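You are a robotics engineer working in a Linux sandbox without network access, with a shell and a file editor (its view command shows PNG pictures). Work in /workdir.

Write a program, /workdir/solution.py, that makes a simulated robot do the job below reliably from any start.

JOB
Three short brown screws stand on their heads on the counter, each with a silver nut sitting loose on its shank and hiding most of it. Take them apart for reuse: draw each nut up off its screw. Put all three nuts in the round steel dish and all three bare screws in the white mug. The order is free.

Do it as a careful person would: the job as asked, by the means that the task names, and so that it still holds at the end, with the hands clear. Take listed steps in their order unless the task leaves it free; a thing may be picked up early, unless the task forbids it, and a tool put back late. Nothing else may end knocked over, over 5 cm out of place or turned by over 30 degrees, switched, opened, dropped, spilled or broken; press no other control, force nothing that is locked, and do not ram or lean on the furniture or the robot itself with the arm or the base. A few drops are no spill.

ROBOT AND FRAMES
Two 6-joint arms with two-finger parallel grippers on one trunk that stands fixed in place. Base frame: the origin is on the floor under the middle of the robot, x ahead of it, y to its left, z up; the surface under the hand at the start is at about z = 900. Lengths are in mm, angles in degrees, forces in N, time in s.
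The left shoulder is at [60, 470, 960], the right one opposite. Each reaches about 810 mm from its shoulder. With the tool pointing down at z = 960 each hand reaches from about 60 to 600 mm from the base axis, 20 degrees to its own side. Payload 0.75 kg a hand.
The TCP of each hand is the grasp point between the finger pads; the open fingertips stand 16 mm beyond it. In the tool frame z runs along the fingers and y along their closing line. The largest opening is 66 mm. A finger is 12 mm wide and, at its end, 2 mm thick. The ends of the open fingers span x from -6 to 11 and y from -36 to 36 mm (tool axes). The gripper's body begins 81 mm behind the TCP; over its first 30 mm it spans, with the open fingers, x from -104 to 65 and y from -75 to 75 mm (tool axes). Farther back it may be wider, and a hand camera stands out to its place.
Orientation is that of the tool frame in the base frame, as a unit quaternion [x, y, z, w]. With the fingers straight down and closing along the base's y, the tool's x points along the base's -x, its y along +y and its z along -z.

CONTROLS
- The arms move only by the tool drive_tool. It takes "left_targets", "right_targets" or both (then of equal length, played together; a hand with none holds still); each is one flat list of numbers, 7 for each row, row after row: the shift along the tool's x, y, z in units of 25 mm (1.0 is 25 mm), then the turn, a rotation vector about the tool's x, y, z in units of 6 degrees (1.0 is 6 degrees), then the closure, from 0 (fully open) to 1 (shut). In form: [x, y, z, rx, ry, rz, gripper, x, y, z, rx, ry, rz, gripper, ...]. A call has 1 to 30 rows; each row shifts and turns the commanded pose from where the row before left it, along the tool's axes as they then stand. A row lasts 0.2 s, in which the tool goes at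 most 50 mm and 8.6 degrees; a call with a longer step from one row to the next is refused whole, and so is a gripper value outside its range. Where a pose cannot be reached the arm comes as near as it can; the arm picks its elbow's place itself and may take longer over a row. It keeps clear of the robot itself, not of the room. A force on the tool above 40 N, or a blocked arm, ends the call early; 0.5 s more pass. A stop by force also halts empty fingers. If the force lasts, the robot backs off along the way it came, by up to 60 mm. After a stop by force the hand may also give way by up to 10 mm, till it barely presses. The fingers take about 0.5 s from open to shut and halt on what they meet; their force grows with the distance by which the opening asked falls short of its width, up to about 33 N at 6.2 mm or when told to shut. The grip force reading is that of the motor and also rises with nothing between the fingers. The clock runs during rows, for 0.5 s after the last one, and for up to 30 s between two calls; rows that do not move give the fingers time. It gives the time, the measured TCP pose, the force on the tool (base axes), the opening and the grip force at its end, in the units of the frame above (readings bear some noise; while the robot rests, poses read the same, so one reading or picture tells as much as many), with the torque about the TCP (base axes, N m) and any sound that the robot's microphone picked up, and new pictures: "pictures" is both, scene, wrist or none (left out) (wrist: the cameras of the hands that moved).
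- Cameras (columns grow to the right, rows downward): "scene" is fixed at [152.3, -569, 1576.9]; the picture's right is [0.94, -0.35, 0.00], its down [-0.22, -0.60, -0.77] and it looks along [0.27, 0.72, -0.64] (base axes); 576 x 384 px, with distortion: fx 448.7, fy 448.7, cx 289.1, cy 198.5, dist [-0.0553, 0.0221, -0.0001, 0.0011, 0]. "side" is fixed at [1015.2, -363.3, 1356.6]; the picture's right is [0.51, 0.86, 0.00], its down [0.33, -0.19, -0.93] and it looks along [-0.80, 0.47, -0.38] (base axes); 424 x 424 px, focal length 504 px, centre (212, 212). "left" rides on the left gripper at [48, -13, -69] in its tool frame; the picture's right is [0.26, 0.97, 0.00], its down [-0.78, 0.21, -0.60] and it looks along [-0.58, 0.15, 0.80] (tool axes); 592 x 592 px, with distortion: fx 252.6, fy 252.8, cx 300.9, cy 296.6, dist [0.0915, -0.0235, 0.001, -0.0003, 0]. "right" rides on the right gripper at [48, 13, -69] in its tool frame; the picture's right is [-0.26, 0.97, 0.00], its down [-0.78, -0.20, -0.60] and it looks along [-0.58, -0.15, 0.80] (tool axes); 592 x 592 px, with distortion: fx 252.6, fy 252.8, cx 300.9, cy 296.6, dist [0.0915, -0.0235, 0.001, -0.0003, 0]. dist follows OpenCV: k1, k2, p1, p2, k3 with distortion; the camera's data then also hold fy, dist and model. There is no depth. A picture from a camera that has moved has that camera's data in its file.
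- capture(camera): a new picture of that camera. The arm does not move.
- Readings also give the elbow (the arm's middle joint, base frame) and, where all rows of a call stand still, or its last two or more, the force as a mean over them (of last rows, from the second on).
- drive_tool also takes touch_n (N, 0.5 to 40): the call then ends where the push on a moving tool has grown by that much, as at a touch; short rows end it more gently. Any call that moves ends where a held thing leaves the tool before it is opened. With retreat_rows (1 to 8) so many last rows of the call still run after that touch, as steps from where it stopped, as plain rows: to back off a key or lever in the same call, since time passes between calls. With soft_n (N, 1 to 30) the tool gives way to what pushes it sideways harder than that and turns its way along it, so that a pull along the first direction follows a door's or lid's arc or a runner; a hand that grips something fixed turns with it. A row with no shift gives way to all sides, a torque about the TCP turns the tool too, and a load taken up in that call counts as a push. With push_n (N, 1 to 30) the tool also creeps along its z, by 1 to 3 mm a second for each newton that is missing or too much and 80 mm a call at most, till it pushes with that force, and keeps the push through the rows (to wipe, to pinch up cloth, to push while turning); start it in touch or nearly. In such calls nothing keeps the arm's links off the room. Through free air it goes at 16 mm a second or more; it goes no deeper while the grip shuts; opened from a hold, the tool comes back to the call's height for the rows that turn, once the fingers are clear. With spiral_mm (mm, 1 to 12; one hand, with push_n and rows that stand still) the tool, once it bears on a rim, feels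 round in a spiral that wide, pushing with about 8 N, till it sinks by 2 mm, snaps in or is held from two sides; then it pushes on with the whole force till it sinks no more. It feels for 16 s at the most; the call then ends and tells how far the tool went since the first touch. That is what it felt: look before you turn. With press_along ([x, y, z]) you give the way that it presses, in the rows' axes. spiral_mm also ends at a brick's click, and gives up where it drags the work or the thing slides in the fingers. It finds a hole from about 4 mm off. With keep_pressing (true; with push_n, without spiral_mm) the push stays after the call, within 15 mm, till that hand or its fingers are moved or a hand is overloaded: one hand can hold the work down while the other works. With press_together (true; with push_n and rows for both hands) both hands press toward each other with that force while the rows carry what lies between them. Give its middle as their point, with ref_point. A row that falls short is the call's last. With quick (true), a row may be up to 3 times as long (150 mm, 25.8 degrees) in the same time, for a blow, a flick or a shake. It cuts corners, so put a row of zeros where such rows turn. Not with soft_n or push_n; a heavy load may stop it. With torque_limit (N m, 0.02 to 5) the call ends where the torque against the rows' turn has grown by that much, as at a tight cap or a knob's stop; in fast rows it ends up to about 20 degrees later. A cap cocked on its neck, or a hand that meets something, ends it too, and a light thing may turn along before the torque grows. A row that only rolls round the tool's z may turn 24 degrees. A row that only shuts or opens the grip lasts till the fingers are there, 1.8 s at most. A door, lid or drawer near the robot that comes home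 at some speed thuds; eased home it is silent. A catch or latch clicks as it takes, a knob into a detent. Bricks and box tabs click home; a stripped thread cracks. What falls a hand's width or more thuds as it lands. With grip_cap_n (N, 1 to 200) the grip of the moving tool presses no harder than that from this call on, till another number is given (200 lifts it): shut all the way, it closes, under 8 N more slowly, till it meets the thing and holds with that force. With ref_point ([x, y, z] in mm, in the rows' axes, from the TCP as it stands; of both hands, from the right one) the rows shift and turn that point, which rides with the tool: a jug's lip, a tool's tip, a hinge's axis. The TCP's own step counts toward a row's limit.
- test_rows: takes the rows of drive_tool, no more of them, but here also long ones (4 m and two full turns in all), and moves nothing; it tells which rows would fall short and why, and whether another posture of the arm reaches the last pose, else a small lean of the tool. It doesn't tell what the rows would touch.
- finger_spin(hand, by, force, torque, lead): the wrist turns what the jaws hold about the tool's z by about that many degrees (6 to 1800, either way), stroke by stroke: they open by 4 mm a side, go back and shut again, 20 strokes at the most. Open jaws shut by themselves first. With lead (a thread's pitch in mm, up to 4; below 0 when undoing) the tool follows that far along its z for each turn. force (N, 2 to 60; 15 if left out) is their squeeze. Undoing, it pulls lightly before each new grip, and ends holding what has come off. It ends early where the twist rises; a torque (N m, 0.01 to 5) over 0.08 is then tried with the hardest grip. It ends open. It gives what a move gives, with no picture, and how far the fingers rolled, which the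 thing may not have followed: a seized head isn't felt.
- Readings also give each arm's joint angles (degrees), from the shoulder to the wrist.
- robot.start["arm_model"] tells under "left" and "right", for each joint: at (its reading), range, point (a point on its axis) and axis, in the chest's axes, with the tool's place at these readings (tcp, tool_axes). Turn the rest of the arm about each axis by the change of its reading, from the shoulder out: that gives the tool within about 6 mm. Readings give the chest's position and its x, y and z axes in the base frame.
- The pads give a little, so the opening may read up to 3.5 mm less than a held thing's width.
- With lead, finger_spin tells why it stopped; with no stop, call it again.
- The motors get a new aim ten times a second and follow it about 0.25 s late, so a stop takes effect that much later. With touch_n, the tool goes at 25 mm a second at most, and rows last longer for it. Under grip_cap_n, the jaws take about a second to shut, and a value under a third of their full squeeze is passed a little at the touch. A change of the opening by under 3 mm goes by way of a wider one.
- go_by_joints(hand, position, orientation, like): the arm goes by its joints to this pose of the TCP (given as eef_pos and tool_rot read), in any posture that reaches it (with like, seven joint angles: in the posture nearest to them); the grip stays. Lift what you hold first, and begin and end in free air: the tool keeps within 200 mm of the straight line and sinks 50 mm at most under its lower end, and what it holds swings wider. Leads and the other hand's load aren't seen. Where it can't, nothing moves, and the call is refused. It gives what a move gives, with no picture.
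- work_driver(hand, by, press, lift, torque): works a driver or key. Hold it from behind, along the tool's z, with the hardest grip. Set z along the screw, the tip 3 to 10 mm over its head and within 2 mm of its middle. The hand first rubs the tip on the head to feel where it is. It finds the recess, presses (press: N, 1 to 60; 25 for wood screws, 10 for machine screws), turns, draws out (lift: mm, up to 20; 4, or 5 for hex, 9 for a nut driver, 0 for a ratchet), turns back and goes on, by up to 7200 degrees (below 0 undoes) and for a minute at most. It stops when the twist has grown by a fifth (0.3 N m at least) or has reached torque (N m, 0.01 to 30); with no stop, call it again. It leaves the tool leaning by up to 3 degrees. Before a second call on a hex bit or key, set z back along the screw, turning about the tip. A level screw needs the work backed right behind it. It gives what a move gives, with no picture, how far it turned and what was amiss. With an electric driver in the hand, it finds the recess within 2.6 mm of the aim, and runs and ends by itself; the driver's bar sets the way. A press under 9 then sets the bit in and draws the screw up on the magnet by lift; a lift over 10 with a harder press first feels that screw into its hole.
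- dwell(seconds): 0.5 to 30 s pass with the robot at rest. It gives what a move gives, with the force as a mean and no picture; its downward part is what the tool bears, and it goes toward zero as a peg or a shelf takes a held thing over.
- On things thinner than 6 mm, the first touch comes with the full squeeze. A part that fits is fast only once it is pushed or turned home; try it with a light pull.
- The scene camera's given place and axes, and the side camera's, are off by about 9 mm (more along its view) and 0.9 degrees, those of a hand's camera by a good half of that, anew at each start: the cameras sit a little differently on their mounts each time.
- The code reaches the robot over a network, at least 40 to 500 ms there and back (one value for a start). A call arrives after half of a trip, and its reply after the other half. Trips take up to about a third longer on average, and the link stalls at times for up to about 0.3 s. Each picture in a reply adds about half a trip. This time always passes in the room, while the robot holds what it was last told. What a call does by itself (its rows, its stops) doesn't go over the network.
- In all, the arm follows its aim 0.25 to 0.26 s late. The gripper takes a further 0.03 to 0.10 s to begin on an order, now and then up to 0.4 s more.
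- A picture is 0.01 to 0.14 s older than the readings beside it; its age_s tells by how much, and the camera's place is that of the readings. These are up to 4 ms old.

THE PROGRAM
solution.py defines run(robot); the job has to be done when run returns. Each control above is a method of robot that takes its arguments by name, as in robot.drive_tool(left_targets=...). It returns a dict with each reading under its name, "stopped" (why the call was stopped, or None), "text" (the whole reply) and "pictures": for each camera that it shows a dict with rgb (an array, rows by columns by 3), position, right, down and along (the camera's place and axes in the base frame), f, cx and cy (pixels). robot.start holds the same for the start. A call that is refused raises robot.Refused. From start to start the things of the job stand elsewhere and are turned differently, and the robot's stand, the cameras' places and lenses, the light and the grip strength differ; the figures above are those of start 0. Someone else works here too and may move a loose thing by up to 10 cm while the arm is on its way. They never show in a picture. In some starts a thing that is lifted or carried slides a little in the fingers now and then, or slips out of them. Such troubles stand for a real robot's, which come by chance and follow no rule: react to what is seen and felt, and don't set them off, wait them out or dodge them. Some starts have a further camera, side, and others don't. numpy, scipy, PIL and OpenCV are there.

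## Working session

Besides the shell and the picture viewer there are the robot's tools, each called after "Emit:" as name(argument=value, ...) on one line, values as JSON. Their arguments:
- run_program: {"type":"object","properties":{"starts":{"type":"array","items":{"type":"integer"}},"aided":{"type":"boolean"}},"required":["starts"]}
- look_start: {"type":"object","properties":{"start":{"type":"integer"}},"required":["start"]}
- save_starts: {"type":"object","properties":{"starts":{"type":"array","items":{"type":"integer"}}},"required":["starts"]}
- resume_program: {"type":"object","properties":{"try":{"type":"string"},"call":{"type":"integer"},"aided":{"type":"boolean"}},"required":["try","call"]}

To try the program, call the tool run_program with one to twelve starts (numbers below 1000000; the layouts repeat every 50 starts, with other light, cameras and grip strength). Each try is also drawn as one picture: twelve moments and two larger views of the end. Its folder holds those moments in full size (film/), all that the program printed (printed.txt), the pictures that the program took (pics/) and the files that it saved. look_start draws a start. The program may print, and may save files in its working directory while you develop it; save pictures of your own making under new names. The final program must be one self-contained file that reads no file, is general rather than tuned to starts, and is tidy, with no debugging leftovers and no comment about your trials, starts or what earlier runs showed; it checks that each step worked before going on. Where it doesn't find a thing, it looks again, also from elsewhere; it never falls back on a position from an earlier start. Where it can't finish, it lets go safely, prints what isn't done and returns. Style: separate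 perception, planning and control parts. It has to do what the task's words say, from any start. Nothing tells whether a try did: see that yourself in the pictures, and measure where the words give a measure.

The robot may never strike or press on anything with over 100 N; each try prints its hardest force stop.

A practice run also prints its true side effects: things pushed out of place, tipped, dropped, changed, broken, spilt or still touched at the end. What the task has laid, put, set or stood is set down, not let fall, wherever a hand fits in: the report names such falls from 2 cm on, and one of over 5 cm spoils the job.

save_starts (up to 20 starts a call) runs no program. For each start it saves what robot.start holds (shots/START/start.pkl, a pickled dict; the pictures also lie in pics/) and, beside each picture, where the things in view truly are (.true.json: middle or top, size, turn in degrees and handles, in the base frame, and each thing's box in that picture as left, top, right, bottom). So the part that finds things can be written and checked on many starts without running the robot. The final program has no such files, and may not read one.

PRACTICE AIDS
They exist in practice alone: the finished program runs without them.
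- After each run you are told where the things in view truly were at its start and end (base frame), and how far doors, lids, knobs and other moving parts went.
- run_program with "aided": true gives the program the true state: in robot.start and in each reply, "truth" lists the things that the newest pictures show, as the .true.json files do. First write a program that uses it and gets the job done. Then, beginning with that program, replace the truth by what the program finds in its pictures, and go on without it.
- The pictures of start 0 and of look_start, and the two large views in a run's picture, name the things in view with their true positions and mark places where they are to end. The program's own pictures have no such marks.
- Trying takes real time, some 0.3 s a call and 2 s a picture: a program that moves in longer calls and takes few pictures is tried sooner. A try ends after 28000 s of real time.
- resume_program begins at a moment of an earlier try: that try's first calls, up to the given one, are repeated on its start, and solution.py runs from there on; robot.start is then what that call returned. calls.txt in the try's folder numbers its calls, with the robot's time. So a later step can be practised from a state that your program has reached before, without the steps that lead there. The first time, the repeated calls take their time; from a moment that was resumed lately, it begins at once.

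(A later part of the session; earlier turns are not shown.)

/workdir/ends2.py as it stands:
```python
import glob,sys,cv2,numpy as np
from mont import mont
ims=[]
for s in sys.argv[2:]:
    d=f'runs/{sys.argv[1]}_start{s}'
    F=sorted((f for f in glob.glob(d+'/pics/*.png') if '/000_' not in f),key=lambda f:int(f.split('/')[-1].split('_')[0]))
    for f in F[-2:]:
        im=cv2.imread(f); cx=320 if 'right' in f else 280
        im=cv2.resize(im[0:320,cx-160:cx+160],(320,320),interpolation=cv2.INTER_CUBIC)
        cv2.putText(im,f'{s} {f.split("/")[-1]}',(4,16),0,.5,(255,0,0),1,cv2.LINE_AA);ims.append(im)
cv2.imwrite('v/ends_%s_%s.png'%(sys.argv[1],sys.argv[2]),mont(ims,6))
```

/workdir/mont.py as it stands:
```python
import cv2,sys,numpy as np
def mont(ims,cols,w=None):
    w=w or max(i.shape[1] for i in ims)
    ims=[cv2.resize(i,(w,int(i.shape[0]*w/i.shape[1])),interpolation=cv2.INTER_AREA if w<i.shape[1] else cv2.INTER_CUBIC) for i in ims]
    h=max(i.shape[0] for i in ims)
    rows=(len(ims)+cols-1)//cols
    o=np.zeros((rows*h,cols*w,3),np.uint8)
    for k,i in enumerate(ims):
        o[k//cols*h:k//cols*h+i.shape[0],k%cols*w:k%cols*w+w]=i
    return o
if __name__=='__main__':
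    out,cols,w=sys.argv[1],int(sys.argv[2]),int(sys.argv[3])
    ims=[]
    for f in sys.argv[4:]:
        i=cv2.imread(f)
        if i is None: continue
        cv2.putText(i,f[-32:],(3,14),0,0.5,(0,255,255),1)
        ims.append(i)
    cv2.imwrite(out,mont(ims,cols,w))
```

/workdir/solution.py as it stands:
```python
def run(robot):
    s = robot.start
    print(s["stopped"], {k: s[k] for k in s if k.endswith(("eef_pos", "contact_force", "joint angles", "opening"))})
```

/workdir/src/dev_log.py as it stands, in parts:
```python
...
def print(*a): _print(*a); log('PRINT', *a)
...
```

Emit:
resume_program(try="027_start38", call=276)

```text
start 38: the program ran to its end; ended at 534 s after 0 calls; force stops 0; side effects: none; picture: runs/030_start38/film.png
truly, at the start (base frame, mm): nut middle [490.0, -210.0, 910.0], turned -90.0 degrees; steel parts dish middle [454.0, 82.0, 921.0], turned -73.0 degrees; tube screw middle [490.0, -210.0, 911.0], turned -90.0 degrees; enamel mug middle [506.0, -97.0, 940.0], turned -149.0 degrees; nut middle [360.0, -200.0, 910.0], turned -90.0 degrees; tube screw middle [360.0, -200.0, 911.0], turned -90.0 degrees; nut middle [450.0, 210.0, 910.0], turned -90.0 degrees; tube screw middle [450.0, 210.0, 911.0], turned -90.0 degrees
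truly, at the end (base frame, mm): nut middle [438.0, 107.0, 918.0], turned -44.0 degrees; steel parts dish middle [454.0, 82.0, 921.0], turned -73.0 degrees; tube screw middle [536.0, -93.0, 916.0], turned -94.0 degrees; enamel mug middle [506.0, -98.0, 940.0], turned -148.0 degrees; nut middle [448.0, 68.0, 918.0], turned -64.0 degrees; tube screw middle [540.0, -74.0, 915.0], turned -99.0 degrees; nut middle [483.0, 82.0, 918.0], turned -105.0 degrees; tube screw middle [523.0, -66.0, 916.0], turned -104.0 degrees; black rag middle [804.0, 103.0, 910.0], its own corners [[648.0, 118.0, 903.0], [797.0, -45.0, 903.0], [963.0, 110.0, 901.0], [803.0, 154.0, 908.0]], 60% lying open; medium spare capacitor middle [920.0, -95.0, 915.0], turned 50.0 degrees; cross-head screwdriver middle [776.0, 280.0, 913.0], turned 16.0 degrees; large spare capacitor middle [935.0, -30.0, 920.0], turned -90.0 degrees
None {'left_eef_pos': [313.9, 387.9, 1169.7], 'left_contact_force': [2.0, -1.0, 0.5], 'left_opening': 14.0, 'left_joint angles': [18.3, -19.6, 0.0, 89.2, -0.5, 101.7, 18.1], 'right_eef_pos': [513.9, -105.4, 1031.2], 'right_contact_force': [28.2, 19.8, 9.0], 'right_opening': 8.0, 'right_joint angles': [34.6, 36.4, 0.0, 43.8, 12.3, 82.4, -33.1]}
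```

View /workdir/v/mugmove.png

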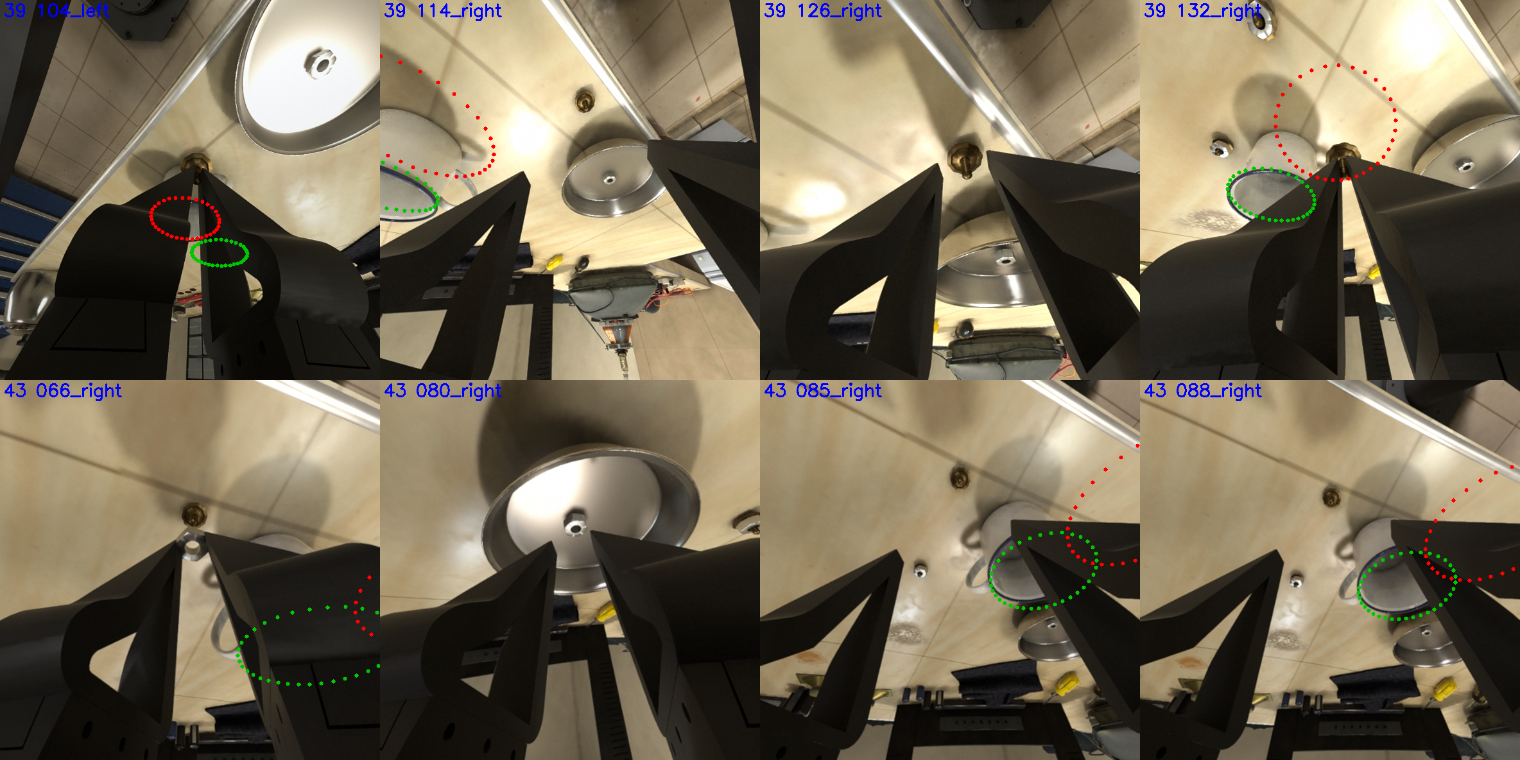

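Emit:
resume_program(try="027_start38", call=63)

```text
start 38: the program ran to its end; ended at 135 s after 0 calls; force stops 1, the hardest at 40 N; side effects: none; picture: runs/031_start38/film.png
truly, at the start (base frame, mm): nut middle [490.0, -210.0, 910.0], turned -90.0 degrees; steel parts dish middle [454.0, 82.0, 921.0], turned -73.0 degrees; tube screw middle [490.0, -210.0, 911.0], turned -90.0 degrees; enamel mug middle [506.0, -97.0, 940.0], turned -149.0 degrees; nut middle [360.0, -200.0, 910.0], turned -90.0 degrees; tube screw middle [360.0, -200.0, 911.0], turned -90.0 degrees; nut middle [450.0, 210.0, 910.0], turned -90.0 degrees; tube screw middle [450.0, 210.0, 911.0], turned -90.0 degrees
truly, at the end (base frame, mm): nut middle [490.0, -210.0, 910.0], turned -90.0 degrees; steel parts dish middle [454.0, 82.0, 921.0], turned -73.0 degrees; tube screw middle [490.0, -210.0, 911.0], turned -90.0 degrees; enamel mug middle [506.0, -97.0, 940.0], turned -149.0 degrees; nut middle [448.0, 68.0, 918.0], turned -64.0 degrees; tube screw middle [360.0, -200.0, 911.0], turned -90.0 degrees; nut middle [450.0, 210.0, 910.0], turned -90.0 degrees; tube screw middle [450.0, 210.0, 911.0], turned -90.0 degrees; cross-head screwdriver middle [776.0, 280.0, 913.0], turned 16.0 degrees; black rag middle [804.0, 103.0, 910.0], its own corners [[648.0, 118.0, 903.0], [797.0, -45.0, 903.0], [963.0, 110.0, 901.0], [803.0, 154.0, 908.0]], 60% lying open; flat screwdriver middle [727.0, 387.0, 912.0], turned 32.0 degrees
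stopped in row 5 (right hand): the force on the tool passed its limit at 40 N (the readings are from after the stop); the commanded pose is now the measured one {'left_eef_pos': [313.6, 384.4, 1164.8], 'left_contact_force': [3.7, -0.7, 4.8], 'left_opening': 66.1, 'left_joint angles': [19.8, -19.3, 0.0, 89.9, -1.6, 101.4, 19.7], 'right_eef_pos': [438.6, 56.6, 945.6], 'right_contact_force': [-20.0, -27.7, -6.5], 'right_opening': 22.4, 'right_joint angles': [54.2, 50.1, 0.0, 35.7, 0.4, 70.3, 1.6]}
```

```bash
cd /workdir && cp final27.py solution.py && md5sum solution.py; grep -n -m1 -A12 "> store" runs/028_start38/log.txt | cut -c1-150
```

```text
aa019fefc70df83b1d1513b5351b422d  solution.py
108:> store . right Pose([447.   65.1 921.3] yaw 54 tilt 30 cost 32 op None)
109-   move r t 127.7 [ 415.4   21.2 1015. ] err [-0.4  0.5 -1. ] F [3.0, 3.5, 6.6] op 15.0  
110-   move r t 130.7 [434.1  47.2 959.5] err [-0.3  2.3  0.7] F [-9.6, -12.0, -0.7] op 15.0  
111-   view 26 right
112-      fit 26 dish near [456.4  81.7 898.4] -> [456.5  81.4 899.6] score 0.63 share 0.46 yaw 0 
113-   move r t 132.7 [434.9  48.2 959.5] err [-1.7 -1.5 -6.6] F [6.4, 8.2, 7.0] op 15.0  
114-   move r t 134.5 [444.   60.9 932.5] err [0.9 0.6 2.4] F [-5.7, -7.4, 0.8] op 15.0  
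115-   move r t 136.5 [447.5  65.8 922.1] err [ 0.5 -1.1  1.6] F [-16.9, -23.4, -1.3] op 15.0  
116-   grip r t 137.7 (22,) 22.0 0.1 [448.3  65.  924. ]  
117-   move r t 140.2 [434.9  48.2 959.5] err [-1.1  0.9 -7.4] F [15.1, 19.9, 0.4] op 22.0  
118-   view 27 right
119-      fit 27 dish near [456.5  81.4 899.6] -> [456.4  81.4 899.6] score 0.60 share 0.45 yaw 0 
120-> put_away . P(screw [ 360.2 -200.5  900. ] sb0)
```

Emit:
run_program(starts=[44,45,46,47,48,49])

```text
start 44: the program ran to its end; ended at 496 s after 270 calls; force stops 0; side effects: none; picture: runs/032_start44/film.png
truly, at the start (base frame, mm): nut middle [490.0, -160.0, 910.0], turned -90.0 degrees; steel parts dish middle [454.0, 132.0, 921.0], turned -6.0 degrees; tube screw middle [490.0, -160.0, 911.0], turned -90.0 degrees; enamel mug middle [344.0, -50.0, 940.0], turned 168.0 degrees; nut middle [360.0, -150.0, 910.0], turned -90.0 degrees; tube screw middle [360.0, -150.0, 911.0], turned -90.0 degrees; nut middle [450.0, 260.0, 910.0], turned -90.0 degrees; tube screw middle [450.0, 260.0, 911.0], turned -90.0 degrees
truly, at the end (base frame, mm): nut middle [498.0, 25.0, 918.0], turned -71.0 degrees; steel parts dish middle [489.0, 40.0, 921.0], turned -5.0 degrees; tube screw middle [365.0, -48.0, 916.0], turned -70.0 degrees; enamel mug middle [344.0, -50.0, 940.0], turned 168.0 degrees; nut middle [473.0, 68.0, 918.0], turned -105.0 degrees; tube screw middle [352.0, -62.0, 915.0], turned -104.0 degrees; nut middle [462.0, 26.0, 918.0], turned -130.0 degrees; tube screw middle [368.0, -72.0, 916.0], turned -132.0 degrees; lid middle [490.0, -555.0, 1110.0], turned -90.0 degrees; water bottle middle [490.0, -555.0, 1006.0], turned -90.0 degrees; kettle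 lid middle [378.0, -705.0, 1037.0], turned 180.0 degrees; stove kettle middle [395.0, -705.0, 1012.0], turned 180.0 degrees; flat screwdriver middle [727.0, 437.0, 912.0], turned 32.0 degrees
All nuts are in the dish.
All screws are in the mug.

start 45: the program ran to its end; ended at 566 s after 306 calls; force stops 0; side effects: none; picture: runs/032_start45/film.png
truly, at the start (base frame, mm): nut middle [490.0, -210.0, 910.0], turned -90.0 degrees; steel parts dish middle [525.0, 86.0, 921.0], turned 65.0 degrees; tube screw middle [490.0, -210.0, 911.0], turned -90.0 degrees; enamel mug middle [471.0, -111.0, 940.0], turned 89.0 degrees; nut middle [360.0, -200.0, 910.0], turned -90.0 degrees; tube screw middle [360.0, -200.0, 911.0], turned -90.0 degrees; nut middle [450.0, 210.0, 910.0], turned -90.0 degrees; tube screw middle [450.0, 210.0, 911.0], turned -90.0 degrees
truly, at the end (base frame, mm): nut middle [553.0, 100.0, 918.0], turned -100.0 degrees; steel parts dish middle [525.0, 86.0, 921.0], turned 65.0 degrees; tube screw middle [473.0, -111.0, 915.0], turned -119.0 degrees; enamel mug middle [471.0, -111.0, 940.0], turned 89.0 degrees; nut middle [499.0, 101.0, 918.0], turned -40.0 degrees; tube screw middle [492.0, -122.0, 911.0], turned -6.0 degrees; nut middle [517.0, 72.0, 918.0], turned -100.0 degrees; lid middle [490.0, -605.0, 1110.0], turned -90.0 degrees; water bottle middle [490.0, -605.0, 1006.0], turned -90.0 degrees; kettle lid middle [378.0, -755.0, 1037.0], turned 180.0 degrees; stove kettle middle [395.0, -755.0, 1012.0], turned 180.0 degrees
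All nuts are in the dish.
All screws are in the mug.

start 46: the program ran to its end; ended at 568 s after 260 calls; force stops 0; side effects: none; picture: runs/032_start46/film.png
truly, at the start (base frame, mm): nut middle [490.0, -260.0, 910.0], turned -90.0 degrees; steel parts dish middle [505.0, 39.0, 921.0], turned 82.0 degrees; tube screw middle [490.0, -260.0, 911.0], turned -90.0 degrees; enamel mug middle [485.0, -144.0, 940.0], turned -158.0 degrees; nut middle [360.0, -250.0, 910.0], turned -90.0 degrees; tube screw middle [360.0, -250.0, 911.0], turned -90.0 degrees; nut middle [450.0, 160.0, 910.0], turned -90.0 degrees; tube screw middle [450.0, 160.0, 911.0], turned -90.0 degrees
truly, at the end (base frame, mm): nut middle [492.0, 14.0, 918.0], turned -73.0 degrees; steel parts dish middle [505.0, 39.0, 921.0], turned 82.0 degrees; tube screw middle [507.0, -118.0, 915.0], turned -30.0 degrees; enamel mug middle [485.0, -143.0, 940.0], turned -158.0 degrees; nut middle [507.0, 39.0, 918.0], turned -73.0 degrees; tube screw middle [486.0, -142.0, 915.0], turned -78.0 degrees; nut middle [479.0, 53.0, 918.0], turned -104.0 degrees; tube screw middle [505.0, -138.0, 916.0], turned -152.0 degrees; lid middle [490.0, -655.0, 1110.0], turned -90.0 degrees; water bottle middle [490.0, -655.0, 1006.0], turned -90.0 degrees; kettle lid middle [378.0, -805.0, 1037.0], turned 180.0 degrees
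All nuts are in the dish.
All screws are in the mug.

start 47: the program ran to its end; ended at 644 s after 309 calls; force stops 0; side effects: none; picture: runs/032_start47/film.png
truly, at the start (base frame, mm): nut middle [540.0, -160.0, 910.0], turned -90.0 degrees; steel parts dish middle [560.0, 117.0, 921.0], turned -112.0 degrees; tube screw middle [540.0, -160.0, 911.0], turned -90.0 degrees; enamel mug middle [399.0, -61.0, 940.0], turned -10.0 degrees; nut middle [410.0, -150.0, 910.0], turned -90.0 degrees; tube screw middle [410.0, -150.0, 911.0], turned -90.0 degrees; nut middle [500.0, 260.0, 910.0], turned -90.0 degrees; tube screw middle [500.0, 260.0, 911.0], turned -90.0 degrees
truly, at the end (base frame, mm): nut middle [578.0, 117.0, 918.0], turned -95.0 degrees; steel parts dish middle [560.0, 117.0, 921.0], turned -112.0 degrees; tube screw middle [393.0, -33.0, 911.0], turned -3.0 degrees; enamel mug middle [399.0, -61.0, 940.0], turned -10.0 degrees; nut middle [546.0, 89.0, 918.0], turned 180.0 degrees; tube screw middle [396.0, -57.0, 917.0], turned -148.0 degrees; nut middle [534.0, 131.0, 918.0], turned -96.0 degrees; lid middle [540.0, -555.0, 1110.0], turned -90.0 degrees; water bottle middle [540.0, -555.0, 1006.0], turned -90.0 degrees; kettle lid middle [428.0, -705.0, 1037.0], turned 180.0 degrees; stove kettle middle [445.0, -705.0, 1012.0], turned 180.0 degrees
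All nuts are in the dish.
All screws are in the mug.

start 48: the program ran to its end; ended at 622 s after 322 calls; force stops 0; side effects: none; picture: runs/032_start48/film.png
truly, at the start (base frame, mm): nut middle [540.0, -210.0, 910.0], turned -90.0 degrees; steel parts dish middle [512.0, 81.0, 921.0], turned 74.0 degrees; tube screw middle [540.0, -210.0, 911.0], turned -90.0 degrees; enamel mug middle [447.0, -102.0, 940.0], turned 69.0 degrees; nut middle [410.0, -200.0, 910.0], turned -90.0 degrees; tube screw middle [410.0, -200.0, 911.0], turned -90.0 degrees; nut middle [500.0, 210.0, 910.0], turned -90.0 degrees; tube screw middle [500.0, 210.0, 911.0], turned -90.0 degrees
truly, at the end (base frame, mm): nut middle [537.0, 97.0, 918.0], turned -41.0 degrees; steel parts dish middle [512.0, 81.0, 921.0], turned 74.0 degrees; tube screw middle [448.0, -109.0, 916.0], turned -79.0 degrees; enamel mug middle [447.0, -102.0, 940.0], turned 68.0 degrees; nut middle [502.0, 95.0, 918.0], turned -101.0 degrees; tube screw middle [431.0, -118.0, 915.0], turned -146.0 degrees; nut middle [497.0, 55.0, 918.0], turned -127.0 degrees; tube screw middle [439.0, -136.0, 917.0], turned -71.0 degrees; water bottle middle [540.0, -605.0, 1006.0], turned -90.0 degrees; kettle lid middle [428.0, -755.0, 1037.0], turned 180.0 degrees; stove kettle middle [445.0, -755.0, 1012.0], turned 180.0 degrees
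All nuts are in the dish.
All screws are in the mug.

start 49: the program ran to its end; ended at 473 s after 248 calls; force stops 0; side effects: none; picture: runs/032_start49/film.png
truly, at the start (base frame, mm): nut middle [440.0, -160.0, 910.0], turned -90.0 degrees; steel parts dish middle [305.0, 122.0, 921.0], turned 165.0 degrees; tube screw middle [440.0, -160.0, 911.0], turned -90.0 degrees; enamel mug middle [449.0, -55.0, 940.0], turned -131.0 degrees; nut middle [310.0, -150.0, 910.0], turned -90.0 degrees; tube screw middle [310.0, -150.0, 911.0], turned -90.0 degrees; nut middle [400.0, 260.0, 910.0], turned -90.0 degrees; tube screw middle [400.0, 260.0, 911.0], turned -90.0 degrees
truly, at the end (base frame, mm): nut middle [314.0, 136.0, 918.0], turned -54.0 degrees; steel parts dish middle [305.0, 122.0, 921.0], turned 165.0 degrees; tube screw middle [479.0, -45.0, 915.0], turned -113.0 degrees; enamel mug middle [449.0, -55.0, 940.0], turned -132.0 degrees; nut middle [296.0, 108.0, 918.0], turned -54.0 degrees; tube screw middle [453.0, -47.0, 911.0], turned -23.0 degrees; nut middle [333.0, 106.0, 918.0], turned -89.0 degrees; lid middle [440.0, -555.0, 1110.0], turned -90.0 degrees; water bottle middle [440.0, -555.0, 1006.0], turned -90.0 degrees; kettle lid middle [328.0, -705.0, 1037.0], turned 180.0 degrees; stove kettle middle [345.0, -705.0, 1012.0], turned 180.0 degrees; flat screwdriver middle [677.0, 437.0, 912.0], turned 32.0 degrees; cross-head screwdriver middle [726.0, 330.0, 913.0], turned 16.0 degrees
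All nuts are in the dish.
All screws are in the mug.
```

```bash
cd /workdir && python3 ends2.py 032 44 45 46 47 48 49 && md5sum solution.py runs/032_start49/solution.py runs/027_start32/solution.py && python3 - <<'E'
from t14 import *
import re
z=[]
for f in glob.glob('runs/026*/log.txt'):
    for l in open(f):
        m=re.search(r'plan_storing . L\(screw .*-> Pose\(\[(.*?)\] yaw \S+ tilt (\S+)',l)
        if m: last=m
        if l.startswith('> store') and 'last' in dir() and last[1] in l: z.append(float(last[1].split()[2])-904-13)
print(len(z),np.percentile(z,[0,50,100]))
E
```

```text
aa019fefc70df83b1d1513b5351b422d  solution.py
aa019fefc70df83b1d1513b5351b422d  runs/032_start49/solution.py
aa019fefc70df83b1d1513b5351b422d  runs/027_start32/solution.py
36 [15.8 17.5 19.8]
```

View /workdir/v/ends_032_44.png

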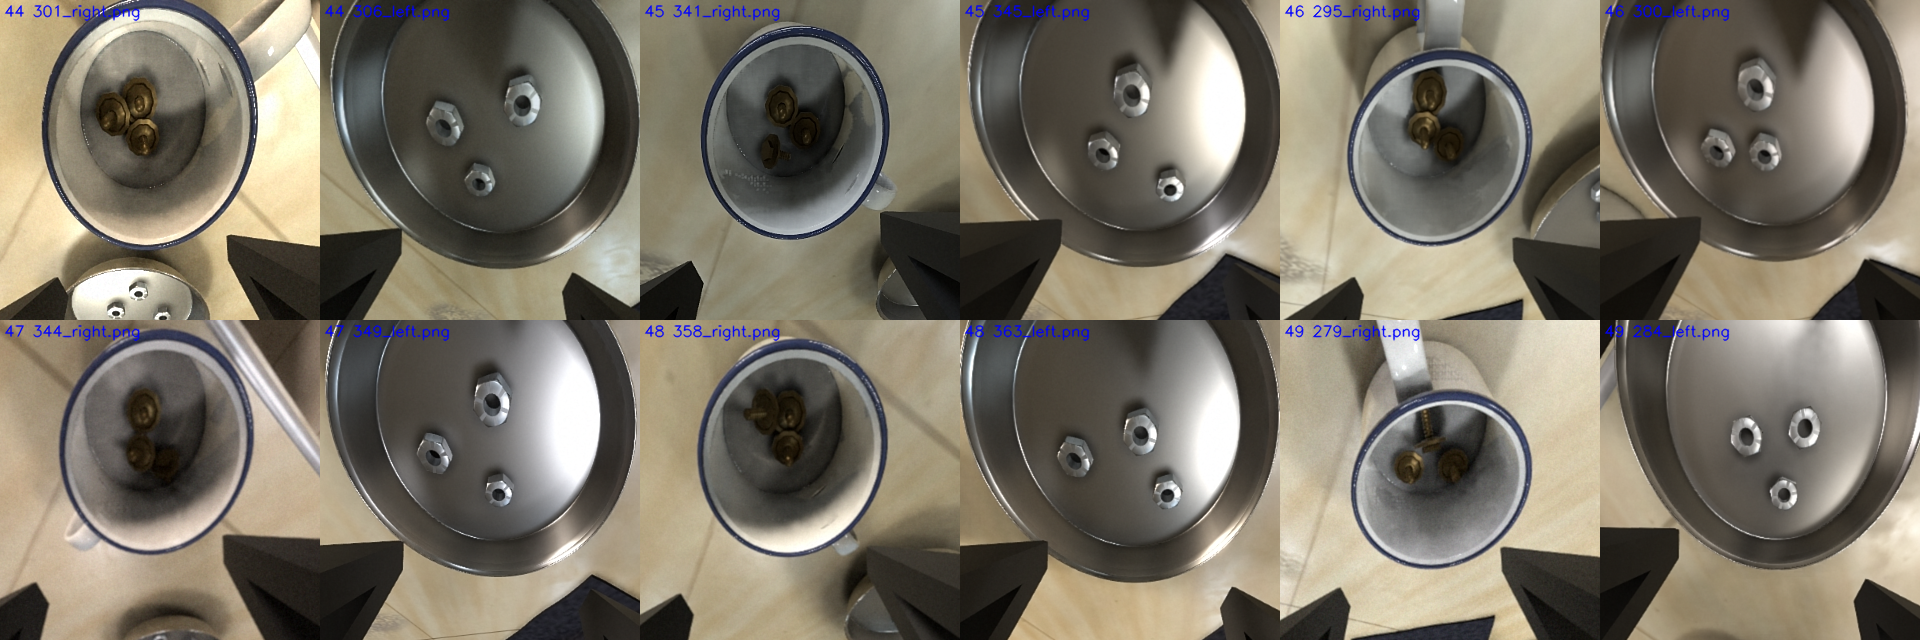

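View /workdir/runs/032_start44/film.png

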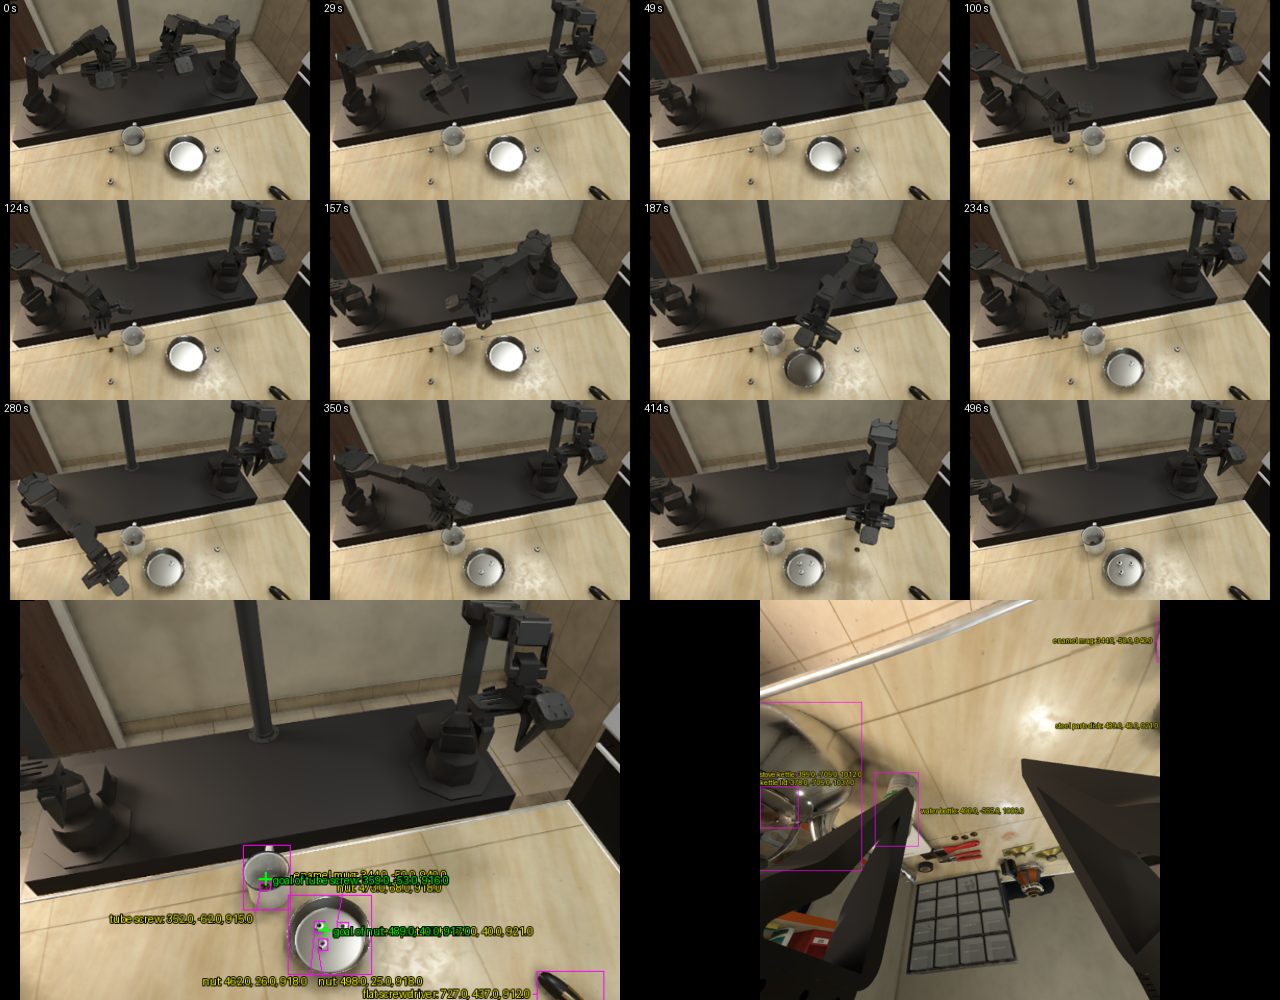

